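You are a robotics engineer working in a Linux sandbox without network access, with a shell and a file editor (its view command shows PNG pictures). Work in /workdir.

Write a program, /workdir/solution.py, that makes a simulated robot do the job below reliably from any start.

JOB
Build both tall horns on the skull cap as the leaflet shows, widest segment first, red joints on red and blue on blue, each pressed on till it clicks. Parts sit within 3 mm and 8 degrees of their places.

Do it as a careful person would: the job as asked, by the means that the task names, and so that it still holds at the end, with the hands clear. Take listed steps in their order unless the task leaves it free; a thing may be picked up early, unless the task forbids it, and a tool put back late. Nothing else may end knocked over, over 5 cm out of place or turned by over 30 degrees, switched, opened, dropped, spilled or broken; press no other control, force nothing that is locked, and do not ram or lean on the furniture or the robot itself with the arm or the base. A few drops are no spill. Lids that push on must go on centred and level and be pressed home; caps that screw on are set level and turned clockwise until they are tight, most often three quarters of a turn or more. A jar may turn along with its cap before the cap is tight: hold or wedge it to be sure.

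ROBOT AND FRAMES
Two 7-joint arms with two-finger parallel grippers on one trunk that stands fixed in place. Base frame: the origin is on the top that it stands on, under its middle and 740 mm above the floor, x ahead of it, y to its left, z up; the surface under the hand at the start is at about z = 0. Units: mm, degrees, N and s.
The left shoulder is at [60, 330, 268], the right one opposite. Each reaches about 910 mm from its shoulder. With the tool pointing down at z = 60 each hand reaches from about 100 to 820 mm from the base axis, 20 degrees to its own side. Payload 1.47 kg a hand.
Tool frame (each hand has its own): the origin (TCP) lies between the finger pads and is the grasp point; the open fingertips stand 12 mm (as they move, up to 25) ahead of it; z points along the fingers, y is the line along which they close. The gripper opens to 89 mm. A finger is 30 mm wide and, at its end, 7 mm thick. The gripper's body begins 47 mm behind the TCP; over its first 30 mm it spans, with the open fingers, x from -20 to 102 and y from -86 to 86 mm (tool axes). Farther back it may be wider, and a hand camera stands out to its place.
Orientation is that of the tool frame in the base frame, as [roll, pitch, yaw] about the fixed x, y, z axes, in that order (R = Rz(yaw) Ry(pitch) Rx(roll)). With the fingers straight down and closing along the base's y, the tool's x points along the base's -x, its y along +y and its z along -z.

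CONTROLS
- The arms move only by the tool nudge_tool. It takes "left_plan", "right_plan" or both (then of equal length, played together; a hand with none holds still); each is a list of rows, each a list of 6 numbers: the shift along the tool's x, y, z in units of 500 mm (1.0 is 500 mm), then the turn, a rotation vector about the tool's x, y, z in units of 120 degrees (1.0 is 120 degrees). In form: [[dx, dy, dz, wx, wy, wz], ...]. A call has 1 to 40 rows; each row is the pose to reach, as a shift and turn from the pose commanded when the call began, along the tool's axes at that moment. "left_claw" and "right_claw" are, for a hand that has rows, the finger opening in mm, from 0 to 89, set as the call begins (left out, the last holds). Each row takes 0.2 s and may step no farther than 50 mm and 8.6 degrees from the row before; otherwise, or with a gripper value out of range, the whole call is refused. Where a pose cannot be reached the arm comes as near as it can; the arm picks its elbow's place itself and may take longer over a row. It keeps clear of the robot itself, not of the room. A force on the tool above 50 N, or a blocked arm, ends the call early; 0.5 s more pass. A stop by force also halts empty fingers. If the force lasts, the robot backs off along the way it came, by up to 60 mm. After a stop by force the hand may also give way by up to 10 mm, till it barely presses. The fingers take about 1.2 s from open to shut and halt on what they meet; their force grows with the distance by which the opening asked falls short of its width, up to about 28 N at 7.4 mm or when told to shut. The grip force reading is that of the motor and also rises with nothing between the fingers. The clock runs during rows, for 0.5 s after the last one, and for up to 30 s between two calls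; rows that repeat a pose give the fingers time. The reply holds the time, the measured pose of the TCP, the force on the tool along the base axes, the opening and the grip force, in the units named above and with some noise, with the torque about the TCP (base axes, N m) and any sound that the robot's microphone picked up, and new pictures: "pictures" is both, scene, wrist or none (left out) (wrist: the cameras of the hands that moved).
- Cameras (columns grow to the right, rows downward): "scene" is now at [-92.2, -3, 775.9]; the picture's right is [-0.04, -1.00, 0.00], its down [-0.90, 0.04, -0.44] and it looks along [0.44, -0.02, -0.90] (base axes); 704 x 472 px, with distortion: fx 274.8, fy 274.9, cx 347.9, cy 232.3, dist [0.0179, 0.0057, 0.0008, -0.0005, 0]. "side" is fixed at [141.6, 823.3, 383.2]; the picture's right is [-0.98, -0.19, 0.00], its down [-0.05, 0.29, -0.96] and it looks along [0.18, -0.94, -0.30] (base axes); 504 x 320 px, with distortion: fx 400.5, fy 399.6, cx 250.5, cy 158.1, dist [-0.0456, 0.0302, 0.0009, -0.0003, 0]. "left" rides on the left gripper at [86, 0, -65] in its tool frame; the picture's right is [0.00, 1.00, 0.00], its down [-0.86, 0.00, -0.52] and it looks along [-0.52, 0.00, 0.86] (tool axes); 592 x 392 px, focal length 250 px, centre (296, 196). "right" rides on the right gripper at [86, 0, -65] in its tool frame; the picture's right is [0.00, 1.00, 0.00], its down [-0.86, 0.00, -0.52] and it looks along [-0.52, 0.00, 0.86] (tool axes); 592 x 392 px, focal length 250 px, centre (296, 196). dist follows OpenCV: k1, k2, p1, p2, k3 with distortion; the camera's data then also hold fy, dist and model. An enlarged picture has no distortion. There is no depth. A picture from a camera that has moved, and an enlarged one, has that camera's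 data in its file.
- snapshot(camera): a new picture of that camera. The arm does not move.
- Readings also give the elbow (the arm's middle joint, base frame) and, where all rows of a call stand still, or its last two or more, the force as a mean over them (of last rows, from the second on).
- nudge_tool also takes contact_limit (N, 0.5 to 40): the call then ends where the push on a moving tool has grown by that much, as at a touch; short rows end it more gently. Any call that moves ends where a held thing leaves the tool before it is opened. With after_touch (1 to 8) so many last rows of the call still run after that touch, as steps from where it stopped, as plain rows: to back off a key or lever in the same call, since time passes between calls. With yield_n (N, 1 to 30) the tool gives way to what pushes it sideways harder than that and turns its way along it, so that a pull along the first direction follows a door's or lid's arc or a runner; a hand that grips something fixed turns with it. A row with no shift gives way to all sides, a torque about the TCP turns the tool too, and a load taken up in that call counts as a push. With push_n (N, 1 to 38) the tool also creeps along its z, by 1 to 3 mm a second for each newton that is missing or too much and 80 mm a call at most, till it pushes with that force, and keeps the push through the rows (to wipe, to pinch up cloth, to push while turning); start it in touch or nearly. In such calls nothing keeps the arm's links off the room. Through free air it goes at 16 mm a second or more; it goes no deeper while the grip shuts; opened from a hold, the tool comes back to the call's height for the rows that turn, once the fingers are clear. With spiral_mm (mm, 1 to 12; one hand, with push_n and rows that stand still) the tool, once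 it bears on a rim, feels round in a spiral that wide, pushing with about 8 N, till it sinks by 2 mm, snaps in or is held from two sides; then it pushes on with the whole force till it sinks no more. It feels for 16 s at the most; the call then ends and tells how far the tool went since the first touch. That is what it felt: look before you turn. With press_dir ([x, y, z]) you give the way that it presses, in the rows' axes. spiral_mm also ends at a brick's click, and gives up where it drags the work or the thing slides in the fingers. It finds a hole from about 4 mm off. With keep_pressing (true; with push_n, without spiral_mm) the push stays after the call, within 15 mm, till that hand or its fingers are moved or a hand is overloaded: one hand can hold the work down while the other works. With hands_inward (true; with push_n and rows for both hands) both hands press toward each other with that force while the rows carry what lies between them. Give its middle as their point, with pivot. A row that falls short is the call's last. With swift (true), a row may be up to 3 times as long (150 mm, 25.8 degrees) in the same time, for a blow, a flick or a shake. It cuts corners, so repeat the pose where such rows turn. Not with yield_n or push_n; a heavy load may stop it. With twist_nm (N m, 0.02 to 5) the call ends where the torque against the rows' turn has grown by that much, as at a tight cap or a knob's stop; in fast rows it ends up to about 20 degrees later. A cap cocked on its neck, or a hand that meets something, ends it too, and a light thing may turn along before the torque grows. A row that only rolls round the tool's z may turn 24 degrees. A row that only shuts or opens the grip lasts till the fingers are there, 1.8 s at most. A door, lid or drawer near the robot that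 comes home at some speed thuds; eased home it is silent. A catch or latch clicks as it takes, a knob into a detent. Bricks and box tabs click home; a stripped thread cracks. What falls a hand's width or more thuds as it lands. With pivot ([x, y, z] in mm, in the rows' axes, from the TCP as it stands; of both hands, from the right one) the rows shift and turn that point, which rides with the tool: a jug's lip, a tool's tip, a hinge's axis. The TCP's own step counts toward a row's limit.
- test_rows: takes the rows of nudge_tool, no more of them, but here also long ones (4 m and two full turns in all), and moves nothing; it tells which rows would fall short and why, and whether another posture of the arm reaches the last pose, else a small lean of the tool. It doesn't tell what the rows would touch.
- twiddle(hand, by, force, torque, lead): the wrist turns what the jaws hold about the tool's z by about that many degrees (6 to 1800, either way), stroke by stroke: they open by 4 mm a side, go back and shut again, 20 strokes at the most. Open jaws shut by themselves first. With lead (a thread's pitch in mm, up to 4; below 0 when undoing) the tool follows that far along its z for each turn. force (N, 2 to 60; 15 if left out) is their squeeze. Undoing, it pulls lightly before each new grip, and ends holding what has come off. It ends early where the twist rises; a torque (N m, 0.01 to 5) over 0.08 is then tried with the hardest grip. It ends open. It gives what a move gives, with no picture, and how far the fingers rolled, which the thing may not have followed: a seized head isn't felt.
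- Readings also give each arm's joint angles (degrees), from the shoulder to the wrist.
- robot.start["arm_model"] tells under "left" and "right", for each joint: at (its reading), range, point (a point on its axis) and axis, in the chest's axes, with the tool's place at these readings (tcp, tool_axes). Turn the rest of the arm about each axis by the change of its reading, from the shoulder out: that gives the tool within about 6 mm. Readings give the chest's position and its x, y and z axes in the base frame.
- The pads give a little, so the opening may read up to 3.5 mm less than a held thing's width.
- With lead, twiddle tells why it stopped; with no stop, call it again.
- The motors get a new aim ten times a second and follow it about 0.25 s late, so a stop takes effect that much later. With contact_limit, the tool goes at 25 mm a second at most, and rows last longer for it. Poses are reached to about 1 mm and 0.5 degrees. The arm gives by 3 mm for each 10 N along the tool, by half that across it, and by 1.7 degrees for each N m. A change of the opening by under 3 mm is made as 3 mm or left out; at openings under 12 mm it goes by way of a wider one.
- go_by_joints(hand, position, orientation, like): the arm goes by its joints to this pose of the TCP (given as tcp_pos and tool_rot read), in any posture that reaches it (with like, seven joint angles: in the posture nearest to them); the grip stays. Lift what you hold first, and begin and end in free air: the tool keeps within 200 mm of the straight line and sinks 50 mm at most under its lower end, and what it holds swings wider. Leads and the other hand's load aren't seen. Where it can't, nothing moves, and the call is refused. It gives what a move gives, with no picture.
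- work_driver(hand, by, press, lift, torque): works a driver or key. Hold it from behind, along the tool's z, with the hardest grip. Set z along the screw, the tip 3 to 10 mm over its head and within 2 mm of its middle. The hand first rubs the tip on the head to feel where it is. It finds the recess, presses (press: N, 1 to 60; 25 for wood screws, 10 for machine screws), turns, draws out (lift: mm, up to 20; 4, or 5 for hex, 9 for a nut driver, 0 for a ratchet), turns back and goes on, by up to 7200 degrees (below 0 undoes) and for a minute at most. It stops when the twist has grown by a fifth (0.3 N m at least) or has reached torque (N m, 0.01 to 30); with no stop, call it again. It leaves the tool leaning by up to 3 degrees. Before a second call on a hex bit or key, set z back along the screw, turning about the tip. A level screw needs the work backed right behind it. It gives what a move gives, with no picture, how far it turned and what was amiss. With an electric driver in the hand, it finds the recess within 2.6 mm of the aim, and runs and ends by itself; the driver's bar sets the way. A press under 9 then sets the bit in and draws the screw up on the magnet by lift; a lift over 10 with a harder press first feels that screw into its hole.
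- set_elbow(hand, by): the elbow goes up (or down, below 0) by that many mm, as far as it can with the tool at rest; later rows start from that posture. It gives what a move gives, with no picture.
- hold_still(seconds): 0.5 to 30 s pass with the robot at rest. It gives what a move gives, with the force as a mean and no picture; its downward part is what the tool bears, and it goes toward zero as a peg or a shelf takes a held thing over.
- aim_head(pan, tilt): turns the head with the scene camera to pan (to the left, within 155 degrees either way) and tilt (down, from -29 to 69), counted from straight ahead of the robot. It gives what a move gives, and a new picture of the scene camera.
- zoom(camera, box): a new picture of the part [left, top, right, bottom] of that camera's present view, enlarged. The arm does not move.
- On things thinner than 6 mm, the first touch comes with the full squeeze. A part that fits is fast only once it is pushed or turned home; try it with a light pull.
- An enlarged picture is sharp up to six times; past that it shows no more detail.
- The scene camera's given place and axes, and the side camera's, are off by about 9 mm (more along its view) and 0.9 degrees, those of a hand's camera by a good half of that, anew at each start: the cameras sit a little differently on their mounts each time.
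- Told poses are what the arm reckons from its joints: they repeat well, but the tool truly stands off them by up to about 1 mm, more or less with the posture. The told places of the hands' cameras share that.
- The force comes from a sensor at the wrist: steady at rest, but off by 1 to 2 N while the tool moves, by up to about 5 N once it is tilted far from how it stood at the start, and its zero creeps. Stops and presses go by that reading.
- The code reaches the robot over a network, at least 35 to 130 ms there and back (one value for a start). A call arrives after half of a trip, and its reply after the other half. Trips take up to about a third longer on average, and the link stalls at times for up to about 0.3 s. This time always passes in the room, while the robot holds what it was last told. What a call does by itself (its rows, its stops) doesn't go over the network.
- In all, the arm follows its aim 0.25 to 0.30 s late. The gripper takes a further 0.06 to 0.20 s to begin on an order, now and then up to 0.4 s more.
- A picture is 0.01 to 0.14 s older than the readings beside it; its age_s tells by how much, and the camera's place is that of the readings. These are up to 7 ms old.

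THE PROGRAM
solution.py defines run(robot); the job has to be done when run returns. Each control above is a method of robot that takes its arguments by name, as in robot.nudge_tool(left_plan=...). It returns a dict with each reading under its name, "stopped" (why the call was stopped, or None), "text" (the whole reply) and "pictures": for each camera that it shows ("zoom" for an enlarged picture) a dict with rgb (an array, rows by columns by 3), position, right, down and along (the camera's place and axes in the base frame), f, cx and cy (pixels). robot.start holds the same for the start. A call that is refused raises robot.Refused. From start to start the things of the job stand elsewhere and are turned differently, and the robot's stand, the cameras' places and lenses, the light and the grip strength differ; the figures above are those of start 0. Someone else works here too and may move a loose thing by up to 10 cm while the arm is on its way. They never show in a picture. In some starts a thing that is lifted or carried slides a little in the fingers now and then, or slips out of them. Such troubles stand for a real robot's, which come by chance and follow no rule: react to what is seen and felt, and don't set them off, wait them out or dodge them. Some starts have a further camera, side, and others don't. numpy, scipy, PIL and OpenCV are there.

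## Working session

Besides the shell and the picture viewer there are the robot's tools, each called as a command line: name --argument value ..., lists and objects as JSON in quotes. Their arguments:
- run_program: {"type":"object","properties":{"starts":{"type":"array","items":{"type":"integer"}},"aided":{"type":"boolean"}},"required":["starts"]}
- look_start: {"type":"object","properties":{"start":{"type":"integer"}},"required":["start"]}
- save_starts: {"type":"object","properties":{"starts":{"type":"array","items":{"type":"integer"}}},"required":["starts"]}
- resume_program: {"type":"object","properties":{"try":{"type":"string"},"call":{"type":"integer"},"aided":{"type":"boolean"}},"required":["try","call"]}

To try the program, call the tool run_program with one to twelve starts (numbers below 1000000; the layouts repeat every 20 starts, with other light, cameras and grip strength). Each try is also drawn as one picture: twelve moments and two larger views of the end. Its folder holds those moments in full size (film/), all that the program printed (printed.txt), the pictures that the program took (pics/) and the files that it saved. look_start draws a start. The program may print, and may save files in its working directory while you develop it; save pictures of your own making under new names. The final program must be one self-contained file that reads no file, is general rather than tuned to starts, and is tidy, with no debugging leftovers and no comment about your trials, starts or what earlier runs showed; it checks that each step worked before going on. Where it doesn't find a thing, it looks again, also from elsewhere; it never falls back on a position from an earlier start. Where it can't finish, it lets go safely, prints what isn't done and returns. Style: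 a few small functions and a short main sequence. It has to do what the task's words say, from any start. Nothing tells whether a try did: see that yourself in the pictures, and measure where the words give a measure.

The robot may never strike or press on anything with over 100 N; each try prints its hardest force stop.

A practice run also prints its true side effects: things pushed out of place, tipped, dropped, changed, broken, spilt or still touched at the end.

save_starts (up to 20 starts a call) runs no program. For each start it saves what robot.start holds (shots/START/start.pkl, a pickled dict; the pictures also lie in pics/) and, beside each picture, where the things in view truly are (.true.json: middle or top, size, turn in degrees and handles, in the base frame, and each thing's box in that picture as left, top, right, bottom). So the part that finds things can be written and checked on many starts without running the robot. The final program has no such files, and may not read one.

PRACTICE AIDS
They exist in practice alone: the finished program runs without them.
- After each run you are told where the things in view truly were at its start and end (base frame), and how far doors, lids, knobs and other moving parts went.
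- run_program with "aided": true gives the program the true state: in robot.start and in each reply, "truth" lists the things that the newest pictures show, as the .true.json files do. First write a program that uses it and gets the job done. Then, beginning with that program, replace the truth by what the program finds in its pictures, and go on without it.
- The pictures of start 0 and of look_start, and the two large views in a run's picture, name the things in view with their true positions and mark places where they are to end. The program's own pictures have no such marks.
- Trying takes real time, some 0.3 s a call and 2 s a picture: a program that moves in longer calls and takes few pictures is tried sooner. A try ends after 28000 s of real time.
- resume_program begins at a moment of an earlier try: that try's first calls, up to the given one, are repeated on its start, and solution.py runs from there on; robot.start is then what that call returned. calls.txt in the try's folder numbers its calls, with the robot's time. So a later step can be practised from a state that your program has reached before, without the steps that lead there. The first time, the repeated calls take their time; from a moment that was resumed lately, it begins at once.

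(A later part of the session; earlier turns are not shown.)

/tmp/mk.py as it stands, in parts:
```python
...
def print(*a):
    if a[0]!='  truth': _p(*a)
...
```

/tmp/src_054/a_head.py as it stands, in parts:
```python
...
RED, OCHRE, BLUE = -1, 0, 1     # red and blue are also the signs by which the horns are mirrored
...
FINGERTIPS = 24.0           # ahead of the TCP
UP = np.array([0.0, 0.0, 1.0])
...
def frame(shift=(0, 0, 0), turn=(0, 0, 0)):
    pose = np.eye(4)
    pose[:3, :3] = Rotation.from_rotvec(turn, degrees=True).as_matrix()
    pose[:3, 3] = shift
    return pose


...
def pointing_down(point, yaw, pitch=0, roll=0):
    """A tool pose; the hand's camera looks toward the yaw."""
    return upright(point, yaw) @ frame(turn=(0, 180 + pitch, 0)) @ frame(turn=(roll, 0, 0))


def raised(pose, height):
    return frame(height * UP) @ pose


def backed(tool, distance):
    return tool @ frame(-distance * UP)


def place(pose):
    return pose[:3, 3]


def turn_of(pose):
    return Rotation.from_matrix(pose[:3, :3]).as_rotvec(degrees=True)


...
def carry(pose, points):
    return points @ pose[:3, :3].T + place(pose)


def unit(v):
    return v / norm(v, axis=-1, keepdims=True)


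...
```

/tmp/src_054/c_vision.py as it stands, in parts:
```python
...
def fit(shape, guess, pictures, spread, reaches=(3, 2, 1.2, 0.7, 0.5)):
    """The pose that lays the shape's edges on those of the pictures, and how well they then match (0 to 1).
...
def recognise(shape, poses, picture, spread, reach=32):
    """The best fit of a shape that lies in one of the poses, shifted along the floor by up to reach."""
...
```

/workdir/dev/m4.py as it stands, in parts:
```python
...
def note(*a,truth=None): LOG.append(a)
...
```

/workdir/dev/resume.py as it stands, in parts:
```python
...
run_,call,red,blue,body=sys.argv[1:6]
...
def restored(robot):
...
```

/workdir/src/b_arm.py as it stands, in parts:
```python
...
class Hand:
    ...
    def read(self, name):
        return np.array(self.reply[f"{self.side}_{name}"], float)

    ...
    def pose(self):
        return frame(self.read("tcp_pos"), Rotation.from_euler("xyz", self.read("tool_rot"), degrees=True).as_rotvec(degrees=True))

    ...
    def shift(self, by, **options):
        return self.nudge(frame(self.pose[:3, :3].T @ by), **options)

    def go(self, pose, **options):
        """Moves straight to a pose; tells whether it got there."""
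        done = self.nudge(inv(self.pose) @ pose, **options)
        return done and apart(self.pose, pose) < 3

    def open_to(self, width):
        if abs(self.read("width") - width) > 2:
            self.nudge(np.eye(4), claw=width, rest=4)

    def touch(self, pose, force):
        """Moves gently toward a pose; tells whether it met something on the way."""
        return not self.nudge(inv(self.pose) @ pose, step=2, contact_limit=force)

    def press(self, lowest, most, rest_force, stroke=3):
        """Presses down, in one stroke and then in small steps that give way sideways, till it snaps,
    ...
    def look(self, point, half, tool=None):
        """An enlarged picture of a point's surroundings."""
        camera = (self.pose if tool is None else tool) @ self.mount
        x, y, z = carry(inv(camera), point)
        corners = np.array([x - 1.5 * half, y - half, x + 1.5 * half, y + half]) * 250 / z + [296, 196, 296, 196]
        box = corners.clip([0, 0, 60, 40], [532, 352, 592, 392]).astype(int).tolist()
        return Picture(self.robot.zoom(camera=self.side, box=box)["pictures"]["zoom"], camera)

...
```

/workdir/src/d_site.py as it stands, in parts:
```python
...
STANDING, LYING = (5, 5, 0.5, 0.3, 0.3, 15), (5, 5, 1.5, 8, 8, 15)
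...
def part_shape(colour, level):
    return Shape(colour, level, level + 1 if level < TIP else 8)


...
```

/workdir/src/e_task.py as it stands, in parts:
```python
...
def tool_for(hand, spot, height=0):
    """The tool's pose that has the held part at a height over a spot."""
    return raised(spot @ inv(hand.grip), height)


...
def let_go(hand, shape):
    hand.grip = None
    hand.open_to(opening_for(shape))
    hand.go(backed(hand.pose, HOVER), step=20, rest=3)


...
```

```bash
cd /workdir; awk '/PART 6/{p=1} p' runs/060_start204/notes.txt | head -110 | cut -c1-150
```

```text
[559] PART 6 -1 
[565] locate [ 280.9  182.2   36.4] [ 278.9  184.9    9.3] 55.34 [   0.  -162.3] 0.66 [ 36.2] 
[565] way left (0, 0, 1) [ 286.7   86.6  217.4] [   0. -180.] 
[569] pick left high [ 278.8  184.7    9.4] 55.34 [   0.  -149.3] 0.66 0.66 
[571] pick left close [ 278.8  184.7    9.4] 55.33 [   0.  -135.7] 0.63 0.66 
[574] pick left between the fingers [ 278.8  184.8    9.4] 55.44 [   0.  -148.3] 0.56 0.61 
[577]   in hand [ 0.2  0.1 -0. ] [-0.   0.   0.1] 0.51 
[577]   in hand [ 0.6 -0.7 -1.1] [-0.7 -0.2  0.2] 0.60 
[581]   in hand [ 0. -0. -0.] [ 0. -0. -0.] 0.54 
[581]   in hand [ 0.4 -0.8 -0.9] [-0.5 -0.1 -0. ] 0.61 
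[582] joint [ 0.3  0.3 -0. ] [ 0.  0. -0.] 0.62 
[584]   in hand [-0.   0.1 -0. ] [ 0.  0.  0.] 0.45 
[584]   in hand [ 1.4 -2.5 -1. ] [ 0.8  0.3 -0.3] 0.55 
[586] touch [-0.2 -0.3  6.7] [-0.3 -0.2  0.2] 
[590] eased [-0.  -0.6  6.6] False 
[592] pressed [-1.1 -5.5 -4.1] False 
[594]   in hand [-0.4 -0.3  0. ] [ 0. -0. -0.] 0.23 
[594]   in hand [-0.7  1.6  9.8] [-0.1 -7.  -1.9] 0.54 
[596] touch [-0.4 -0.4  7. ] [-0.4  0.2  0.6] 
[600] eased [-0.1 -0.2  6.6] False 
[602] pressed [ 0.2 -2.8  6.6] False 
[604]   in hand [-0.  0.  0.] [-0. -0.  0.] 0.50 
[604]   in hand [ 0.  -0.1  0.2] [-0.6 -0.5  0.6] 0.53 
[606] touch [-0.3 -0.8  7. ] [ 0.   0.6  1.1] 
[610] eased [ 0.1  0.5  6.9] False 
[612] pressed [ 0.2 -2.9  6.2] False 
[612] TROUBLE it does not go over its peg 
[618] set down [ 310.3  244.6   17.9] [  0.2  93.3] [ 0.   0.4  0.3] 
[623] sighted 1.24 
[627] joint [ 0.2 -0.3 -0. ] [-0.  0.  0.] 0.49 
[632] joint [ 0.2  0.1 -0. ] [-0.  -0.  -0.2] 0.36 
[632] follow [ 0.1 -0.7  0. ] 0.05 
[636] on peg? [ 0.3  7.   6.8] 0.21 
[642] locate [ 302.5  274.6   36.4] [ 314.7  257.6   20.5] 172.72 [ 70.2 -68.3] 0.50 [ 41.5] 
[642] way left (54, 180) [ 313.8 -264.     9.4] [   0. -180.] 
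[646] pick left high [ 314.4  258.2   20.5] 174.18 [ 70.2 -68.3] 0.53 0.57 
[648] pick left close [ 314.5  258.8   20.7] 174.33 [ 70.3 -68.3] 0.44 0.50 
[651] pick left between the fingers [ 314.5  260.2   20.8] 174.49 [ 70.3 -68.3] 0.40 0.43 
[654]   in hand [ 0.1 -0.4  0.6] [ 0.   0.1  0. ] 0.38 
[654]   in hand [ 0.   0.3  1.9] [ 2.   0.8  0.1] 0.51 
[661] set down [ 311.1  167.8   15.8] [  0.6 -25.1] [ 1.2  0.6 -0.3] 
[671] locate [ 304.7  160.5   36.4] [ 310.8  167.9    9.5] -21.44 [  0.1  59.2] 0.58 [ 55.3] 
[671] way left (28, 45, 1) [ 310.5 -263.1    9.4] [   0. -180.] 
[675] pick left high [ 310.7  167.9    9.4] -20.85 [  0.1  69. ] 0.61 0.61 
[677] pick left close [ 310.7  167.9    9.3] -20.61 [  0.1  88.9] 0.59 0.64 
[680] pick left between the fingers [ 310.6  167.8    9.3] -20.46 [   0.1  111.4] 0.58 0.61 
[683]   in hand [ 0.6 -0.1 -0.2] [-0.1 -0.1 -0.1] 0.53 
[683]   in hand [ 0.2 -2.4  0.7] [ 0.9 -0.5 -0.3] 0.48 
[687] set down [ 309.7  257.8    9. ] [   0.   123.1] [ 0.  -0.6  0.6] 
[696] locate [ 302.4  249.4   36.4] [ 309.9  258.     9.3] -30.14 [  0.   34.3] 0.65 [ 35.4] 
[696] way left (0, 0, -1) [ 286.7   86.   217.4] [   0. -180.] 
[700] pick left high [ 310.   258.5    9.2] -29.60 [  0.1 -62.3] 0.52 0.54 
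[702] pick left close [ 309.9  258.6    9.1] -29.76 [  0.3 -69.6] 0.54 0.62 
[705] pick left between the fingers [ 310.   258.8    9. ] -29.93 [  0.4 -72.2] 0.55 0.55 
[708]   in hand [ 0.2  0.   0. ] [-0. -0. -0.] 0.65 
[708]   in hand [ 0.3 -0.2  0.3] [ 0.4  0.   0.3] 0.66 
[712]   in hand [ 0. -0.  0.] [-0. -0. -0.] 0.56 
[712]   in hand [ 1.9 -2.   2.2] [-1.9 -3.9 -0.9] 0.49 
[713] joint [ 0.9 -0.4 -0. ] [-0. -0.  0.] 0.52 
[715]   in hand [-0.   0.1  0. ] [-0. -0. -0.] 0.53 
[715]   in hand [ 1.9 -2.1  2.8] [-1.3 -3.8 -0.1] 0.41 
[717] touch [-1.  -0.4  5.7] [-0.3 -1.2 -0.5] 
[722] eased [-0.3 -0.5  4.9] False 
[723] SNAP between [-0.5, -1.2, 0.2] [-7.1, 8.5, 31.6]
[724] pressed [-0.3 -2.5 -3.3] True 
[727] sits [-0.4 -0.5  0. ] [ 0.1  0.   0.2] 0.51 
[727] PART 6 1 
[734] locate [ 198.4 -181.6   36.4] [ 195.8 -180.4    9.2] -94.05 [   0. -163.] 0.55 [ 32.8] 
[736] way left (0, 0, 1) [ 286.9 -107.8  217.4] [   0. -180.] 
[740] pick left high [ 196.3 -180.5    9.2] -93.47 [   0.  -170.4] 0.58 0.58 
[742] pick left close [ 196.3 -180.5    9.2] -93.50 [   0.   177.1] 0.59 0.60 
[745] pick left between the fingers [ 196.4 -180.5    9.1] -93.68 [   0.   165.2] 0.58 0.64 
[748]   in hand [ 0.2  0.1 -0. ] [ 0.   0.  -0.2] 0.56 
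[748]   in hand [ 0.4  0.6 -0.6] [ 0.8 -0.2 -0.3] 0.60 
[752]   in hand [-0.1 -0.  -0. ] [ 0.   0.  -0.1] 0.58 
[752]   in hand [ 0.1  0.3 -0.3] [ 0.9 -0.3 -0.2] 0.59 
[753] joint [-0.3  0.6 -0. ] [-0.  0.  0.] 0.53 
[755]   in hand [-0.  -0.1 -0. ] [ 0.   0.  -0.1] 0.53 
[755]   in hand [ 1.3  2.1 -0.3] [-0.6 -0.1  0.1] 0.56 
[757] touch [ 0.7 -0.   6.6] [-0.2  0.   0.6] 
[763] eased [ 0.9  0.5  5.5] False 
[768] pressed [ 2.3  2.7 -4.6] False 
[770]   in hand [-1.1  0.8  0. ] [-0.  -0.   0.2] 0.19 
[770]   in hand [ 1.3  2.1  3.7] [-4.6 -4.3  2.4] 0.50 
[772] touch [ 0.2  0.3  6.4] [ 0.5 -0.1  1. ] 
[777] eased [ 0.4  0.9  6.3] False 
[787] pressed [ 6.6  4.4 -1.8] False 
[789]   in hand [ 0.2  0.8  0.1] [-0.   0.1 -0.3] 0.31 
[789]   in hand [-1.7 -3.5  5.2] [ 2.   0.4 -1.2] 0.49 
[791] touch [ 2.2  0.9  7.7] [-0.3 -0.2  0.8] 
[796] eased [ 1.9  1.   7.8] False 
[803] pressed [ 7.3  3.1  6.4] False 
[803] TROUBLE it does not go over its peg 
[809] set down [ 307.4  307.    16.6] [  0.4  51.6] [-0.1 -0.1  0. ] 
[814] sighted inf 
[814] follow [ 0.  0.  0.] 0.00 
[817] on peg? [-9.3  2.1  4.4] 0.29 
[824] locate [ 315.5  269.3   36.4] [ 320.5  298.    19.5] -157.48 [ 76.7  81.7] 0.54 [ 28.4] 
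[824] way left (54, 180) [ 316.1 -266.3    9.4] [   0. -180.] 
[828] pick left high [ 320.7  298.    19.6] -157.43 [ 76.7  81.7] 0.46 0.50 
[830] pick left close [ 320.7  297.5   19.7] -157.33 [ 76.7  81.7] 0.47 0.55 
[833] pick left between the fingers [ 320.7  297.1   19.6] -157.13 [ 76.8  81.7] 0.50 0.54 
[836]   in hand [ 0.2 -0.   0. ] [-0.  -0.1  0.1] 0.18 
[836]   in hand [ 1.7 -1.2  3.1] [ 1.  -6.6  2.9] 0.50 
[840] set down [ 310.3  294.1   13.9] [  0.2  48. ] [ 0.  -0.5  0.9] 
[849] locate [ 305.2  299.2   36.4] [ 309.7  294.9    9.3] 28.53 [   0.1  170.9] 0.62 [ 33.6] 
[849] way left (0, 0, -1) [ 286.9 -107.8  217.4] [   0. -180.] 
[853] pick left high [ 309.8  294.8    9.3] 29.04 [   0.1  123.6] 0.49 0.50 
[855] pick left close [ 309.7  294.6    9.3] 28.44 [  0.2  95.8] 0.53 0.60 
[858] pick left between the fingers [ 309.9  294.7    9.4] 28.56 [  0.2  92.9] 0.46 0.53 
```

```bash
cd /workdir; grep -n "EVENT\|TROUBLE" runs/060_start201/notes.txt | cut -c1-200; sed -n '/^596 /,/^615 /p' runs/060_start201/log.txt | cut -c1-260; sed -n '/^754 /,/^769 /p' runs/060_start204/log.txt | cut -c1-260
```

```text
269:[641] TROUBLE it does not go over its peg 
596 go_by_joints {'hand': 'left', 'position': [287.8, -108.4, 323.9], 'like': [83.5, 3.0, -21.6, 97.9, 0.9, 79.2, 33.0], 'orientation': [-179.9, -0.2, -28.8]} -> 931.7 [288.0, -108.7, 323.8] [179.9, -0.2, -28.9] F [-0.2, 0.1, 0.0] M [-0.03, -0.02, 0.03] w 21.1
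597 nudge_tool {'left_plan': [-0.3, -0.2, -0.1, 0.2, -0.0, -0.1, 4]} -> 933.1 [287.9, -108.4, 324.0] [-179.7, 0.0, -29.0] F [-0.1, 0.5, -0.1] M [-0.1, 0.0, 0.04] w 21.1 q [74, 3, -12, 98, 0, 80, 33] []
598 zoom {'camera': 'left', 'box': [150, 195, 456, 392]}
   #   in hand [-0.  -0.1  0. ] [ 0.  -0.   0.1] 0.55 
   #   in hand [ 2.5  4.7  5.7] [ 2.3 -4.7  0.9] 0.43 
599 zoom {'camera': 'left', 'box': [232, 142, 371, 234]}
   # joint [ 0.5  1.7 -0. ] [ 0. -0.  0.] 0.54 
600 nudge_tool {'left_plan': [1.9, -0.1, 60.2, -0.2, 0.2, -0.1, 6]} -> 935.1 [289.2, -108.7, 263.4] [-179.7, -0.5, -28.5] F [-0.2, 0.2, -0.2] M [-0.04, -0.02, 0.04] w 21.1 q [73, 4, -11, 107, 0, 69, 34] []
601 zoom {'camera': 'left', 'box': [150, 195, 456, 392]}
   #   in hand [ 0.1  0.2  0. ] [ 0. -0.  0.] 0.56 
   #   in hand [ 2.6  4.9  5.7] [ 1.5 -4.3  1. ] 0.39 
602 nudge_tool {'left_plan': [0.3, -0.0, 6.6, -0.2, -0.3, 0.4, 4]} -> 936.7 [290.1, -108.6, 257.2] [-180.0, -0.1, -29.0] F [-0.4, 0.3, -0.1] M [-0.06, -0.04, 0.03] w 21.1 q [73, 4, -11, 108, 1, 68, 33] []
603 nudge_tool {'contact_limit': 4, 'left_plan': [-0.4, 0.5, 16.4, 0.1, 0.1, -0.1, 10]} -> 938.5 [290.0, -109.2, 250.6] [-180.0, 0.0, -29.0] F [0.3, 0.2, 0.7] M [-0.01, 0.05, 0.03] w 21.1 q [73, 4, -11, 108, 1, 68, 33] ["stopped in row 7 (left hand): the force
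   # touch [ 0.4  0.3  6.8] [ 0.7 -0.1  0.8] 
604 nudge_tool {'left_plan': [0.0, 0.0, 3.0, 0.0, 0.0, 0.0, 4]} -> 940.0 [290.4, -109.7, 250.3] [179.9, -0.2, -29.0] F [-0.6, 1.1, 4.9] M [0.02, 0.0, 0.03] w 21.1 q [73, 4, -11, 108, 1, 67, 33] []
605 nudge_tool {'left_plan': [-0.1, -0.1, 1.8, 0.0, 0.0, 0.0, 4]} -> 941.4 [290.6, -109.8, 250.1] [179.8, -0.3, -29.0] F [-0.7, 0.4, 6.3] M [0.01, 0.01, 0.03] w 21.1 q [73, 4, -11, 108, 1, 67, 33] []
606 nudge_tool {'left_plan': [-0.1, 0.0, 1.7, 0.0, 0.0, 0.0, 4]} -> 942.8 [290.5, -110.1, 249.6] [179.8, -0.4, -28.9] F [-0.1, 1.0, 8.4] M [-0.04, 0.01, 0.03] w 21.1 q [73, 4, -11, 109, 1, 67, 33] []
607 nudge_tool {'left_plan': [-0.0, -0.2, 1.0, 0.0, 0.0, 0.0, 4]} -> 944.3 [290.5, -110.1, 249.6] [179.8, -0.4, -28.9] F [0.0, 0.7, 8.3] M [0.01, 0.01, 0.04] w 21.1 q [73, 4, -11, 109, 1, 67, 33] []
608 nudge_tool {'left_plan': [0.0, -0.1, 1.1, 0.0, 0.0, 0.0, 4]} -> 945.7 [290.8, -109.9, 249.7] [179.7, -0.4, -29.0] F [-1.1, 0.5, 10.1] M [-0.02, 0.03, 0.04] w 21.1 q [73, 4, -11, 109, 1, 67, 33] []
609 nudge_tool {'left_plan': [1.3, 0.6, -7.7, 0.0, 0.0, 0.0, 3]} -> 946.9 [290.5, -109.6, 250.0] [180.0, 0.0, -29.0] F [-0.5, 0.8, 1.0] M [-0.08, 0.0, 0.03] w 21.1 q [73, 4, -10, 108, 1, 68, 33] []
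   # eased [ 0.8  0.8  6.2] False 
610 nudge_tool {'left_plan': [-0.0, -0.0, 26.0, 0.0, 0.0, 0.0, 4]} -> 948.4 [292.4, -112.7, 244.2] [179.3, -0.8, -29.0] F [-4.7, 7.1, 29.5] M [0.13, 0.11, 0.04] w 21.1 q [72, 4, -10, 109, 1, 65, 33] []
611 nudge_tool {'left_plan': [-1.4, -0.8, 1.8, 0.0, 0.0, 0.0, 4]} -> 949.8 [292.5, -112.6, 244.0] [179.2, -1.1, -28.9] F [-3.6, 6.2, 31.6] M [0.08, 0.1, 0.03] w 21.1 q [72, 4, -10, 110, 1, 65, 33] []
612 nudge_tool {'left_plan': [-1.2, -0.7, 1.8, 0.0, 0.0, 0.0, 4]} -> 951.2 [292.3, -112.3, 243.9] [179.1, -1.3, -28.9] F [-2.4, 4.5, 32.5] M [0.1, 0.06, 0.04] w 21.6 q [72, 4, -10, 110, 1, 64, 33] []
613 nudge_tool {'left_plan': [-0.8, -0.6, 1.8, 0.0, 0.0, 0.0, 4]} -> 952.6 [292.2, -111.5, 239.8] [179.2, -1.3, -28.9] F [-0.7, 2.3, 30.5] M [0.08, 0.05, 0.05] w 21.1 q [72, 4, -10, 111, 1, 64, 33] []
614 nudge_tool {'left_plan': [6.2, 3.2, -21.0, 0.0, 0.0, 0.0, 7]} -> 954.7 [291.8, -110.6, 240.3] [-179.8, 0.0, -29.0] F [-3.6, 5.1, 3.8] M [-0.03, 0.0, 0.02] w 21.1 q [72, 5, -10, 109, 1, 66, 33] []
   # pressed [ 1.7  2.2 -3.5] False 
615 nudge_tool {'left_plan': [-2.8, -0.5, -23.5, -0.1, 0.2, -0.1, 4]} -> 956.1 [290.9, -110.6, 263.4] [-180.0, -0.1, -29.0] F [-0.3, 0.7, -0.2] M [-0.12, -0.04, 0.03] w 21.1 q [72, 4, -10, 106, 1, 70, 33] []
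754 nudge_tool {'left_plan': [-0.7, -0.1, 60.2, 0.2, -0.2, -0.1, 6]} -> 1230.0 [288.2, -109.0, 264.7] [179.9, 0.4, 151.7] F [0.4, -0.1, -0.3] M [0.04, 0.06, -0.03] w 20.8 q [37, 4, 26, 107, -2, 69, -144] []
755 zoom {'camera': 'left', 'box': [155, 224, 444, 392]}
   #   in hand [-0.  -0.1 -0. ] [ 0.   0.  -0.1] 0.53 
   #   in hand [ 1.3  2.1 -0.3] [-0.6 -0.1  0.1] 0.56 
756 nudge_tool {'left_plan': [-0.6, 0.7, 6.4, 0.1, 0.2, -0.2, 4]} -> 1231.6 [290.1, -109.2, 258.5] [-179.9, 0.0, 152.2] F [0.2, -0.3, -0.1] M [0.07, 0.04, -0.03] w 20.8 q [37, 4, 26, 107, -2, 69, -144] []
757 nudge_tool {'contact_limit': 4, 'left_plan': [1.2, 0.0, 16.2, -0.1, -0.2, 0.3, 10]} -> 1233.7 [289.1, -109.2, 251.9] [-179.7, 0.2, 151.6] F [0.0, -0.3, 0.5] M [0.08, 0.03, -0.03] w 20.8 q [37, 4, 26, 109, -2, 67, -144] ["stopped in row 7 (left hand): the f
   # touch [ 0.7 -0.   6.6] [-0.2  0.   0.6] 
758 nudge_tool {'left_plan': [0.0, 0.0, 3.0, 0.0, 0.0, 0.0, 4]} -> 1235.2 [289.3, -109.3, 251.8] [-179.6, 0.4, 151.6] F [-0.4, -0.7, 4.5] M [0.12, 0.04, -0.03] w 20.8 q [37, 4, 26, 109, -2, 67, -145] []
759 nudge_tool {'left_plan': [0.1, -0.1, 2.2, 0.0, 0.0, 0.0, 4]} -> 1236.6 [289.7, -109.5, 251.0] [-179.6, 0.5, 151.6] F [-0.7, -0.1, 7.0] M [0.11, 0.05, -0.03] w 20.8 q [37, 4, 26, 109, -2, 67, -145] []
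760 nudge_tool {'left_plan': [0.2, -0.0, 1.5, 0.0, 0.0, 0.0, 4]} -> 1238.1 [289.5, -109.9, 250.6] [-179.6, 0.6, 151.6] F [0.0, 0.5, 9.0] M [0.1, 0.04, -0.02] w 20.8 q [37, 4, 26, 109, -2, 67, -144] []
761 nudge_tool {'left_plan': [0.1, 0.1, 0.9, 0.0, 0.0, 0.0, 4]} -> 1239.6 [289.5, -109.9, 250.6] [-179.6, 0.6, 151.6] F [0.0, 0.4, 8.8] M [0.12, 0.05, -0.03] w 20.8 q [37, 4, 26, 109, -2, 67, -144] []
762 nudge_tool {'left_plan': [0.1, 0.1, 0.9, 0.0, 0.0, 0.0, 4]} -> 1241.0 [289.6, -109.8, 250.5] [-179.5, 0.7, 151.6] F [0.1, -0.4, 10.1] M [0.08, 0.03, -0.03] w 20.8 q [37, 4, 26, 109, -2, 66, -144] []
763 nudge_tool {'left_plan': [-1.3, -0.4, -7.1, 0.0, 0.0, 0.0, 3]} -> 1242.3 [289.6, -109.5, 250.8] [-179.8, 0.2, 151.6] F [-0.2, -0.2, 0.6] M [0.11, 0.04, -0.03] w 20.8 q [37, 4, 26, 109, -2, 67, -144] []
   # eased [ 0.9  0.5  5.5] False 
764 nudge_tool {'left_plan': [0.1, 0.1, 26.0, 0.0, 0.0, 0.0, 4]} -> 1243.8 [291.9, -112.5, 244.7] [-179.3, 1.4, 151.7] F [-2.4, 5.1, 30.5] M [0.3, 0.12, -0.01] w 21.1 q [37, 4, 26, 110, -2, 65, -144] []
765 nudge_tool {'left_plan': [1.0, 0.7, 1.8, 0.0, 0.0, 0.0, 4]} -> 1245.3 [291.8, -112.3, 244.2] [-179.2, 1.6, 151.7] F [-1.1, 3.6, 31.5] M [0.24, 0.09, -0.03] w 21.1 q [37, 4, 26, 110, -2, 64, -144] []
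766 nudge_tool {'left_plan': [0.6, 0.6, 1.8, 0.0, 0.0, 0.0, 4]} -> 1246.8 [292.2, -112.5, 243.9] [-179.1, 1.6, 151.7] F [-0.8, 3.2, 32.8] M [0.27, 0.13, -0.03] w 21.6 q [37, 4, 26, 110, -2, 64, -144] []
767 nudge_tool {'left_plan': [0.6, 0.5, 1.8, 0.0, 0.0, 0.0, 4]} -> 1248.2 [291.9, -111.6, 240.1] [-179.2, 1.6, 151.7] F [-0.2, 1.5, 30.0] M [0.25, 0.04, 0.0] w 21.1 q [37, 4, 26, 111, -2, 64, -144] []
768 nudge_tool {'left_plan': [-5.7, -2.8, -20.5, 0.0, 0.0, 0.0, 7]} -> 1250.3 [291.7, -110.9, 240.7] [180.0, 0.4, 151.6] F [-1.4, 3.7, 3.3] M [0.15, -0.14, -0.08] w 21.1 q [37, 5, 26, 109, -3, 66, -144] []
   # pressed [ 2.3  2.7 -4.6] False 
769 nudge_tool {'left_plan': [3.2, 0.7, -24.7, 0.0, 0.2, -0.3, 4]} -> 1251.8 [289.7, -109.9, 264.8] [-179.9, 0.2, 152.1] F [0.3, -0.3, -0.5] M [0.07, 0.06, -0.02] w 21.1 q [37, 4, 26, 107, -2, 70, -144] []
```

```bash
cd /workdir; sed -n '/^598 /,/^603 /p' runs/060_start201/log.txt | cut -c1-100; grep -n "locate\|pick\|in hand" runs/060_start201/notes.txt | sed -n '/\[582\]/,/\[601\]/p' | cut -c1-150; grep "^59[0-5] " runs/060_start201/log.txt | cut -c1-220
```

```text
598 zoom {'camera': 'left', 'box': [150, 195, 456, 392]}
   #   in hand [-0.  -0.1  0. ] [ 0.  -0.   0.1] 0.55 
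   #   in hand [ 2.5  4.7  5.7] [ 2.3 -4.7  0.9] 0.43 
599 zoom {'camera': 'left', 'box': [232, 142, 371, 234]}
   # joint [ 0.5  1.7 -0. ] [ 0. -0.  0.] 0.54 
600 nudge_tool {'left_plan': [1.9, -0.1, 60.2, -0.2, 0.2, -0.1, 6]} -> 935.1 [289.2, -108.7, 263.4] 
601 zoom {'camera': 'left', 'box': [150, 195, 456, 392]}
   #   in hand [ 0.1  0.2  0. ] [ 0. -0.  0.] 0.56 
   #   in hand [ 2.6  4.9  5.7] [ 1.5 -4.3  1. ] 0.39 
602 nudge_tool {'left_plan': [0.3, -0.0, 6.6, -0.2, -0.3, 0.4, 4]} -> 936.7 [290.1, -108.6, 257.2] [
603 nudge_tool {'contact_limit': 4, 'left_plan': [-0.4, 0.5, 16.4, 0.1, 0.1, -0.1, 10]} -> 938.5 [29
590 nudge_tool {'contact_limit': 6, 'left_plan': [-0.1, 0.2, 63.0, -0.0, -0.1, 0.5, 33]} -> 923.8 [197.3, -181.8, 35.9] [-180.0, 0.0, -32.4] F [-0.2, 0.1, 0.7] M [-0.03, -0.01, 0.04] w 36.4 q [83, 28, -8, 114, 6, 38, 38]
591 zoom {'camera': 'left', 'box': [149, 194, 455, 392]}
592 nudge_tool {'left_plan': [0.0, 0.0, 0.0, 0.0, 0.0, 0.0, 5], 'left_claw': 0.0} -> 926.2 [197.3, -181.8, 36.0] [180.0, 0.0, -32.6] F [-0.1, 0.0, 0.4] M [-0.02, -0.01, 0.03] w 21.1 q [83, 28, -8, 114, 6, 38, 38] []
593 nudge_tool {'left_plan': [-0.0, -0.0, -80.0, 0.0, 0.0, 0.0, 5]} -> 927.8 [197.5, -182.1, 116.2] [180.0, 0.0, -32.6] F [-0.4, -0.1, 0.0] M [0.0, -0.05, 0.03] w 21.1 q [83, 19, -9, 112, 4, 49, 40] []
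594 zoom {'camera': 'left', 'box': [149, 194, 456, 392]}
595 go_by_joints {'hand': 'left', 'position': [270.5, -85.2, 485.5], 'like': [85.0, -13.6, -8.2, 96.9, -26.9, 80.8, 24.0], 'orientation': [-162.2, -23.9, -57.3]} -> 930.3 [270.6, -85.1, 485.4] [-162.2, -24.1, -57.5] F [-
```

```bash
cd /workdir; cat > dev/tipx.py <<'EOF'
def run(robot):
    site=restored(robot); hand=site.hands[1 if SIDE=='left' else 0]; shape=part_shape(COL,6)
    seat=site.seat(COL,6)@frame(OFF); hand.grip=inv(hand.pose)@raised(seat,13)
    hand.snapped, rest_force, lowest = False, hand.read("wrist_force"), tool_for(hand, seat, -3)
    hand.touch(lowest, 4)
    hand.press(lowest, 10, rest_force)
    note("eased", place(inv(seat) @ hand.pose @ hand.grip), hand.snapped)
    home=unit((hand.arm.shoulder-place(hand.pose))*[1,1,0]); inward=-unit(seat[:3,:3]@shape.top*[1,1,0])
    aim=place(hand.pose)
    for S in STROKES:
        step=(K1*home+K2*inward)*S/26-S*UP
        hand.shift(step,step=norm(step)/1.9,rest=2); aim=aim+step
        f=hand.read("wrist_force")-rest_force
        print("stroke",S,place(inv(seat)@hand.pose@hand.grip),'F',f,'inward force on part',-f@inward,hand.snapped)
        if hand.snapped: break
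    hand.shift(place(hand.pose)-aim,step=4)
    let_go(hand,shape)
    p=hand.look(carry(seat, shape.top / 2), 42)
    found,match=fit(shape,seat,[p],LYING); print('sits',place(inv(seat)@found),turn_of(inv(seat)@found),match)
EOF
cat > dev/tipx.sh <<'EOF'
# usage: tipx.sh RUN CALL RED BLUE "params"
cd /workdir; (cat dev/tipx.py; echo "$5") > /tmp/body.py; python dev/resume.py $1 $2 $3 $4 /tmp/body.py
EOF
sh dev/tipx.sh 060_start201 602 7 6 "SIDE='left';COL=BLUE;OFF=(0.5,1.7,0);K1=5;K2=3;STROKES=[26]"; tail -3 runs/060_start201/calls.txt | cut -c1-200; grep "^602\|^ *602" runs/060_start201/calls.txt | cut -c1-200
```

```text
718 1126.7 s nudge_tool
719 1126.8 s zoom
720 1133.3 s go_by_joints
602 936.7 s nudge_tool
```

resume_program --try "060_start201" --call 602

```text
start 201: the program ran to its end; ended at 956 s after 13 calls; force stops 0; side effects: none; picture: runs/061_start201/film.png
truly, at the start (base frame, mm): red-jointed horn segment middle [365.0, 230.0, 27.0], turned -81.0 degrees; red-jointed horn segment middle [274.0, 281.0, 27.0], turned -62.0 degrees; red-jointed horn segment middle [194.0, 164.0, 27.0], turned -71.0 degrees; red-jointed horn segment middle [363.0, 319.0, 26.0], turned -109.0 degrees; red-jointed horn segment middle [195.0, 254.0, 26.0], turned -104.0 degrees; red-jointed horn segment middle [361.0, 144.0, 26.0], turned -64.0 degrees; red-jointed horn tip middle [283.0, 183.0, 36.0], turned -125.0 degrees; blue-jointed horn segment middle [275.0, -300.0, 27.0], turned -68.0 degrees; blue-jointed horn segment middle [361.0, -161.0, 27.0], turned -69.0 degrees; blue-jointed horn segment middle [361.0, -339.0, 27.0], turned -92.0 degrees; blue-jointed horn segment middle [278.0, -210.0, 26.0], turned -104.0 degrees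; blue-jointed horn segment middle [366.0, -255.0, 26.0], turned -106.0 degrees; blue-jointed horn segment middle [193.0, -274.0, 26.0], turned -107.0 degrees; blue-jointed horn tip middle [200.0, -181.0, 36.0], turned -94.0 degrees; tall horn leaflet middle [544.0, -72.0, 133.0], turned -86.0 degrees; skull cap middle [260.0, -10.0, 37.0], turned -90.0 degrees
truly, at the end (base frame, mm): red-jointed horn segment middle [261.0, 36.0, 73.0], turned -90.0 degrees; red-jointed horn segment middle [262.0, 39.0, 100.0], turned -88.0 degrees; red-jointed horn segment middle [265.0, 47.0, 127.0], turned -90.0 degrees; red-jointed horn segment middle [269.0, 58.0, 153.0], turned -90.0 degrees; red-jointed horn segment middle [275.0, 70.0, 180.0], turned -90.0 degrees; red-jointed horn segment middle [282.0, 81.0, 207.0], turned -90.0 degrees; red-jointed horn tip middle [292.0, 88.0, 244.0], turned -89.0 degrees; blue-jointed horn segment middle [261.0, -56.0, 73.0], turned -90.0 degrees; blue-jointed horn segment middle [262.0, -60.0, 100.0], turned -90.0 degrees; blue-jointed horn segment middle [265.0, -67.0, 127.0], turned -90.0 degrees; blue-jointed horn segment middle [269.0, -78.0, 153.0], turned -89.0 degrees; blue-jointed horn segment middle [275.0, -90.0, 180.0], turned -90.0 degrees; blue-jointed horn segment middle [282.0, -101.0, 207.0], turned -89.0 degrees; blue-jointed horn tip middle [293.0, -108.0, 244.0], turned -90.0 degrees; skull cap middle [261.0, -10.0, 37.0], turned -90.0 degrees; tall horn board middle [281.0, -10.0, 5.0], turned -90.0 degrees
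stroke 26 [ 1.2 -0.6 -1.9] F [ 3.8 -2.3 24.9] inward force on part 4.350000739880308 True
sits [-0.6  0.2  0.2] [-0.5 -0.6 -3.4] 0.6401645224761339
calls 13 clock 955.5
```

```bash
cd /workdir; sh dev/tipx.sh 060_start201 602 7 6 "SIDE='left';COL=BLUE;OFF=(0.5,1.7,0);K1=5;K2=3;STROKES=[17,3,3,3,3]"
```

```text
(no output)
```

resume_program --try "060_start201" --call 602

```text
start 201: the program ran to its end; ended at 960 s after 16 calls; force stops 0; side effects: none; picture: runs/062_start201/film.png
truly, at the start (base frame, mm): red-jointed horn segment middle [365.0, 230.0, 27.0], turned -81.0 degrees; red-jointed horn segment middle [274.0, 281.0, 27.0], turned -62.0 degrees; red-jointed horn segment middle [194.0, 164.0, 27.0], turned -71.0 degrees; red-jointed horn segment middle [363.0, 319.0, 26.0], turned -109.0 degrees; red-jointed horn segment middle [195.0, 254.0, 26.0], turned -104.0 degrees; red-jointed horn segment middle [361.0, 144.0, 26.0], turned -64.0 degrees; red-jointed horn tip middle [283.0, 183.0, 36.0], turned -125.0 degrees; blue-jointed horn segment middle [275.0, -300.0, 27.0], turned -68.0 degrees; blue-jointed horn segment middle [361.0, -161.0, 27.0], turned -69.0 degrees; blue-jointed horn segment middle [361.0, -339.0, 27.0], turned -92.0 degrees; blue-jointed horn segment middle [278.0, -210.0, 26.0], turned -104.0 degrees; blue-jointed horn segment middle [366.0, -255.0, 26.0], turned -106.0 degrees; blue-jointed horn segment middle [193.0, -274.0, 26.0], turned -107.0 degrees; blue-jointed horn tip middle [200.0, -181.0, 36.0], turned -94.0 degrees; tall horn leaflet middle [544.0, -72.0, 133.0], turned -86.0 degrees; skull cap middle [260.0, -10.0, 37.0], turned -90.0 degrees
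truly, at the end (base frame, mm): red-jointed horn segment middle [261.0, 36.0, 73.0], turned -90.0 degrees; red-jointed horn segment middle [262.0, 39.0, 100.0], turned -88.0 degrees; red-jointed horn segment middle [265.0, 47.0, 127.0], turned -90.0 degrees; red-jointed horn segment middle [269.0, 58.0, 153.0], turned -90.0 degrees; red-jointed horn segment middle [275.0, 70.0, 180.0], turned -90.0 degrees; red-jointed horn segment middle [282.0, 81.0, 207.0], turned -90.0 degrees; red-jointed horn tip middle [292.0, 88.0, 244.0], turned -89.0 degrees; blue-jointed horn segment middle [261.0, -56.0, 73.0], turned -90.0 degrees; blue-jointed horn segment middle [262.0, -60.0, 100.0], turned -90.0 degrees; blue-jointed horn segment middle [265.0, -67.0, 127.0], turned -90.0 degrees; blue-jointed horn segment middle [269.0, -78.0, 153.0], turned -89.0 degrees; blue-jointed horn segment middle [275.0, -90.0, 180.0], turned -90.0 degrees; blue-jointed horn segment middle [282.0, -101.0, 207.0], turned -89.0 degrees; blue-jointed horn tip middle [293.0, -108.0, 244.0], turned -90.0 degrees; skull cap middle [261.0, -10.0, 37.0], turned -90.0 degrees; tall horn board middle [281.0, -10.0, 5.0], turned -90.0 degrees
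stroke 17 [ 1.3 -0.3  3.2] F [ 1.3 -0.1 19.6] inward force on part 1.2587362734790606 False
stroke 3 [ 1.4 -0.6  2.9] F [ 2.3 -1.1 22. ] inward force on part 2.535324962229167 False
stroke 3 [ 1.8 -0.4  2.5] F [ 2.2 -0.6 25.9] inward force on part 2.2740564193887973 False
stroke 3 [ 1.1 -0.7 -1.7] F [ 3.3 -2.6 23.6] inward force on part 3.978925743435973 True
sits [-0.3  0.   0.1] [-0.4 -0.6 -3.2] 0.6157947479762068
calls 16 clock 959.9
```

```bash
cd /workdir; sh dev/tipx.sh 060_start201 602 7 6 "SIDE='left';COL=BLUE;OFF=(0.5,1.7,0);K1=5;K2=7;STROKES=[17,2,2,2,2,2,2,2]"
```

```text
(no output)
```

resume_program --try "060_start201" --call 602

```text
start 201: the program ran to its end; ended at 960 s after 16 calls; force stops 0; side effects: none; picture: runs/063_start201/film.png
truly, at the start (base frame, mm): red-jointed horn segment middle [365.0, 230.0, 27.0], turned -81.0 degrees; red-jointed horn segment middle [274.0, 281.0, 27.0], turned -62.0 degrees; red-jointed horn segment middle [194.0, 164.0, 27.0], turned -71.0 degrees; red-jointed horn segment middle [363.0, 319.0, 26.0], turned -109.0 degrees; red-jointed horn segment middle [195.0, 254.0, 26.0], turned -104.0 degrees; red-jointed horn segment middle [361.0, 144.0, 26.0], turned -64.0 degrees; red-jointed horn tip middle [283.0, 183.0, 36.0], turned -125.0 degrees; blue-jointed horn segment middle [275.0, -300.0, 27.0], turned -68.0 degrees; blue-jointed horn segment middle [361.0, -161.0, 27.0], turned -69.0 degrees; blue-jointed horn segment middle [361.0, -339.0, 27.0], turned -92.0 degrees; blue-jointed horn segment middle [278.0, -210.0, 26.0], turned -104.0 degrees; blue-jointed horn segment middle [366.0, -255.0, 26.0], turned -106.0 degrees; blue-jointed horn segment middle [193.0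, -274.0, 26.0], turned -107.0 degrees; blue-jointed horn tip middle [200.0, -181.0, 36.0], turned -94.0 degrees; tall horn leaflet middle [544.0, -72.0, 133.0], turned -86.0 degrees; skull cap middle [260.0, -10.0, 37.0], turned -90.0 degrees
truly, at the end (base frame, mm): red-jointed horn segment middle [261.0, 36.0, 73.0], turned -90.0 degrees; red-jointed horn segment middle [262.0, 39.0, 100.0], turned -88.0 degrees; red-jointed horn segment middle [265.0, 47.0, 127.0], turned -90.0 degrees; red-jointed horn segment middle [269.0, 58.0, 153.0], turned -90.0 degrees; red-jointed horn segment middle [275.0, 70.0, 180.0], turned -90.0 degrees; red-jointed horn segment middle [282.0, 81.0, 207.0], turned -90.0 degrees; red-jointed horn tip middle [292.0, 88.0, 244.0], turned -89.0 degrees; blue-jointed horn segment middle [261.0, -56.0, 73.0], turned -90.0 degrees; blue-jointed horn segment middle [262.0, -60.0, 100.0], turned -90.0 degrees; blue-jointed horn segment middle [265.0, -67.0, 127.0], turned -90.0 degrees; blue-jointed horn segment middle [269.0, -78.0, 153.0], turned -89.0 degrees; blue-jointed horn segment middle [275.0, -90.0, 180.0], turned -90.0 degrees; blue-jointed horn segment middle [282.0, -101.0, 207.0], turned -89.0 degrees; blue-jointed horn tip middle [293.0, -108.0, 244.0], turned -90.0 degrees; skull cap middle [261.0, -10.0, 37.0], turned -90.0 degrees; tall horn board middle [281.0, -10.0, 5.0], turned -90.0 degrees
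stroke 17 [ 1.4 -1.2  3.5] F [ 3.1 -0.3 19.3] inward force on part 3.022157217367815 False
stroke 2 [ 1.4 -1.3  3.2] F [ 3.8 -1.4 21.6] inward force on part 4.049378973458249 False
stroke 2 [ 1.5 -1.4  2.9] F [ 5.2 -1.5 23.8] inward force on part 5.40237169732098 False
stroke 2 [ 1.3 -1.5  2.7] F [ 5.5 -2.7 25.2] inward force on part 6.085970070368071 False
stroke 2 [ 0.7 -1.9 -1.2] F [ 6.4 -3.3 22.5] inward force on part 7.134692634769148 True
sits [-0.5 -0.1  0.1] [-0.7 -0.6 -3.1] 0.6809753080470035
calls 16 clock 959.7
```

```bash
cd /workdir; cat > /tmp/snap.py <<'EOF'
import re,glob,collections
T=collections.defaultdict(dict)
for d in sorted(glob.glob('runs/060*')+glob.glob('runs/054*')):
    cur=None
    try: L=open(d+'/notes.txt').read().split('\n')
    except: continue
    for l in L:
        m=re.search(r'PART (\d) (-?1)',l)
        if m: cur=(int(m[1]),int(m[2]))
        m=re.search(r'SNAP between \[(.*?)\] \[(.*?)\]',l)
        if m and cur not in T[d]: T[d][cur]=(eval(m[1])[2],eval(m[2])[2])
    print(d[5:].ljust(13),' '.join('%2.0f/%2.0f'%T[d].get((l,c),(-1,-1)) for l in range(7) for c in (-1,1)))
EOF
python /tmp/snap.py
```

```text
054_start107  28/27 27/25 29/31 25/24 26/26 25/27 27/28 20/22 18/19 22/22 23/24 24/26  1/28  0/32
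054_start108   1/20 27/28 32/33 24/25  2/26 21/20 19/20 27/28 25/26 29/28 26/26 26/27  1/32  3/23
054_start109   1/21 26/26 27/28 23/24 25/27 23/23 25/27 28/28 24/26 26/28 18/20  1/22  1/31  1/28
054_start110  27/27  1/22 32/34 29/32 27/29 22/22 24/22  1/19 22/24  1/18 23/25  4/21  2/34  1/29
054_start111  29/28 30/31 24/25 24/21  0/20 22/22 23/24  1/17 20/20 20/22 25/25  2/24  1/31  1/31
054_start112   1/26 25/25 13/26  1/21 22/23 23/22  0/22 22/22 20/19 24/25 26/28  1/21 -0/32 -1/-1
054_start113   1/21 20/22 23/24  0/21 29/30 21/23 21/22  0/20 29/31 20/22 26/28 24/26  1/32  0/32
054_start2    29/27  1/19  1/20 25/27 29/29 22/22 22/23 22/23 22/23 19/21 26/28 25/25  1/30  0/31
060_start200  25/26 -0/23 29/32 20/21 23/24 21/24 22/25 26/26 24/26 22/25 23/24 20/23  1/32  1/28
060_start201  24/27  0/19  1/21 22/20 25/26 27/29 20/21 24/25  1/20 23/24 19/21 30/33  1/31  1/32
060_start203  26/27  1/23  1/22 29/30 27/27 27/27 24/25 23/26 25/24 26/28 19/20 24/27 -0/35  1/26
060_start204  29/28 30/32  1/21  0/18  0/17 24/24 21/21 20/21 22/22 20/19 19/20  1/19  0/32 -1/-1
060_start214   1/21 22/22  2/21  2/22 30/31 26/27 20/22 24/25 21/23 26/28 23/25  1/19  1/32  2/34
060_start215   1/29 24/25  2/18  1/19 24/24 25/24 28/28 22/24 26/28 22/20 22/24 25/26  0/32  1/24
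060_start216  22/22  0/23 25/28 29/30 29/30 28/29 22/23 23/24 22/23 23/24 20/21 28/30  0/32  1/30
060_start217  28/30 32/33 23/23 28/30 24/25  1/21 20/21 22/24 20/22 24/26 19/20  2/24  0/32  0/32
060_start218  25/27  1/24  1/22 26/26 28/29 22/22 27/26 28/29 25/27 19/19 22/22 28/31  1/34  1/29
060_start219  20/22  0/24 24/26  0/21 23/24 20/22 28/28 20/22 24/25 20/21 21/22 24/26  0/31  1/32
```

```bash
cd /workdir; cat > dev/tipy.py <<'EOF'
def run(robot):
    site=restored(robot); hand=site.hands[1 if SIDE=='left' else 0]; shape=part_shape(COL,6)
    seat=site.seat(COL,6)@frame(OFF); hand.grip=inv(hand.pose)@raised(seat,13)
    hand.snapped, rest_force, lowest = False, hand.read("wrist_force"), tool_for(hand, seat, -3)
    hand.touch(lowest, 4)
    hand.press(lowest, 10, rest_force)
    home=unit((hand.arm.shoulder-place(hand.pose))*[1,1,0]); inward=-unit(seat[:3,:3]@shape.top*[1,1,0])
    aim=place(hand.pose)
    for S in STROKES:
        step=(K1*home+K2*inward)*S/26-S*UP
        hand.shift(step,step=norm(step)/1.9,rest=2); aim=aim+step
        f=hand.read("wrist_force")-rest_force
        print("stroke",S,place(inv(seat)@hand.pose@hand.grip),'F',f,hand.snapped)
    hand.shift(place(hand.pose)-aim,step=4)
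    let_go(hand,shape)
    p=hand.look(carry(seat, shape.top / 2), 42)
    found,match=recognise(shape,[raised(seat,z) for z in (1,4,7)],p,LYING,8); print('left',place(inv(seat)@found),turn_of(inv(seat)@found),match)
    x,y,_=-inward
    tool=max((backed(pointing_down(carry(seat,shape.top+2*UP),np.degrees(np.arctan2(y,x))+t,s*TILT),FINGERTIPS) for t,s in ((0,1),(180,-1))),key=lambda tool: tool[:3, 0] @ hand.pose[:3, 0])
    print('tool z',tool[:3,2])
    hand.go(raised(tool,22),claw=0,rest=5)
    rest_force = hand.read("wrist_force")
    hand.touch(raised(tool,-4),3)
    aim=place(hand.pose)
    for _ in range(16):
        step=np.r_[(place(tool)-place(hand.pose))[:2],-2.5]
        hand.shift(step,step=norm(step)/1.9,rest=2); aim=aim+step
        f=hand.read("wrist_force")-rest_force
        print(place(hand.pose)-place(tool),'F',f,hand.snapped,hand.read('width'))
        if hand.snapped or f[2]>42 or hand.pose[2,3]<tool[2,3]-8: break
    hand.shift(place(hand.pose)-aim,step=4)
    hand.shift(50*UP,step=20); hand.open_to(89)
    p=hand.look(carry(seat, shape.top / 2), 42)
    found,match=fit(shape,seat,[p],LYING); print('sits',place(inv(seat)@found),turn_of(inv(seat)@found),match)
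EOF
cat > dev/tipx.sh <<'EOF'
# usage: tipx.sh RUN CALL RED BLUE body "params"
cd /workdir; (cat dev/$5.py; echo "$6") > /tmp/body.py; python dev/resume.py $1 $2 $3 $4 /tmp/body.py
EOF
sh dev/tipx.sh 060_start201 602 7 6 tipy "SIDE='left';COL=BLUE;OFF=(0.5,1.7,0);K1=5;K2=3;STROKES=[18];TILT=11"
```

```text
(no output)
```

resume_program --try "060_start201" --call 602

```text
start 201: the program ran to its end; ended at 981 s after 28 calls; force stops 0; side effects: none; picture: runs/064_start201/film.png
truly, at the start (base frame, mm): red-jointed horn segment middle [365.0, 230.0, 27.0], turned -81.0 degrees; red-jointed horn segment middle [274.0, 281.0, 27.0], turned -62.0 degrees; red-jointed horn segment middle [194.0, 164.0, 27.0], turned -71.0 degrees; red-jointed horn segment middle [363.0, 319.0, 26.0], turned -109.0 degrees; red-jointed horn segment middle [195.0, 254.0, 26.0], turned -104.0 degrees; red-jointed horn segment middle [361.0, 144.0, 26.0], turned -64.0 degrees; red-jointed horn tip middle [283.0, 183.0, 36.0], turned -125.0 degrees; blue-jointed horn segment middle [275.0, -300.0, 27.0], turned -68.0 degrees; blue-jointed horn segment middle [361.0, -161.0, 27.0], turned -69.0 degrees; blue-jointed horn segment middle [361.0, -339.0, 27.0], turned -92.0 degrees; blue-jointed horn segment middle [278.0, -210.0, 26.0], turned -104.0 degrees; blue-jointed horn segment middle [366.0, -255.0, 26.0], turned -106.0 degrees; blue-jointed horn segment middle [193.0, -274.0, 26.0], turned -107.0 degrees; blue-jointed horn tip middle [200.0, -181.0, 36.0], turned -94.0 degrees; tall horn leaflet middle [544.0, -72.0, 133.0], turned -86.0 degrees; skull cap middle [260.0, -10.0, 37.0], turned -90.0 degrees
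truly, at the end (base frame, mm): red-jointed horn segment middle [261.0, 36.0, 73.0], turned -90.0 degrees; red-jointed horn segment middle [262.0, 39.0, 100.0], turned -88.0 degrees; red-jointed horn segment middle [264.0, 47.0, 127.0], turned -90.0 degrees; red-jointed horn segment middle [269.0, 58.0, 153.0], turned -90.0 degrees; red-jointed horn segment middle [274.0, 70.0, 180.0], turned -90.0 degrees; red-jointed horn segment middle [281.0, 81.0, 207.0], turned -90.0 degrees; red-jointed horn tip middle [292.0, 88.0, 244.0], turned -90.0 degrees; blue-jointed horn segment middle [261.0, -56.0, 73.0], turned -91.0 degrees; blue-jointed horn segment middle [262.0, -60.0, 100.0], turned -90.0 degrees; blue-jointed horn segment middle [264.0, -67.0, 127.0], turned -90.0 degrees; blue-jointed horn segment middle [269.0, -78.0, 153.0], turned -89.0 degrees; blue-jointed horn segment middle [274.0, -90.0, 180.0], turned -91.0 degrees; blue-jointed horn segment middle [281.0, -101.0, 207.0], turned -89.0 degrees; blue-jointed horn tip middle [292.0, -108.0, 244.0], turned -89.0 degrees; skull cap middle [261.0, -10.0, 37.0], turned -90.0 degrees; tall horn leaflet middle [544.0, -72.0, 133.0], turned -86.0 degrees
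stroke 18 [ 1.8 -0.3  2.9] F [  0.7   1.2  21.3] False
left [ 0.5  1.6  7. ] [-0.2 -0.2 -1.6] 0.6318582738265554
tool z [-0.2  0.1 -1. ]
[ 0.1  0.5  1.7] F [ 1.  -0.4  3.1] False 0.0
[ 0.4 -0.4  1. ] F [ 2.1 -0.9  6.8] False 0.0
[ 1.2 -0.1  0.8] F [ 3.5 -1.   9.4] False 0.0
[ 1.2 -0.   0.6] F [ 5.1 -1.5 12.1] False 0.0
[ 1.3 -0.3 -0.1] F [ 6.5 -1.4 14.3] False 0.0
[ 1.5  0.1 -0.4] F [ 7.4 -1.8 16.9] False 0.0
[ 0.9 -0.  -0.6] F [ 9.7 -2.5 20.1] False 0.0
[ 1.2 -0.  -0.9] F [11.2 -2.9 23.5] False 0.0
[ 1.7 -0.3 -1.5] F [12.7 -3.5 25.2] False 0.0
[-2.6 -1.3 -3.3] F [ 8.9 -4.1 25.6] True 0.0
sits [ 0.1 -0.1  0.3] [-0.9 -1.9 -4.6] 0.5999998288175551
calls 28 clock 981.4
```

```bash
cd /workdir; sh dev/tipx.sh 060_start201 602 7 6 tipy "SIDE='left';COL=BLUE;OFF=(0.5,1.7,0);K1=0;K2=0;STROKES=[26,3,3];TILT=11"
```

```text
(no output)
```

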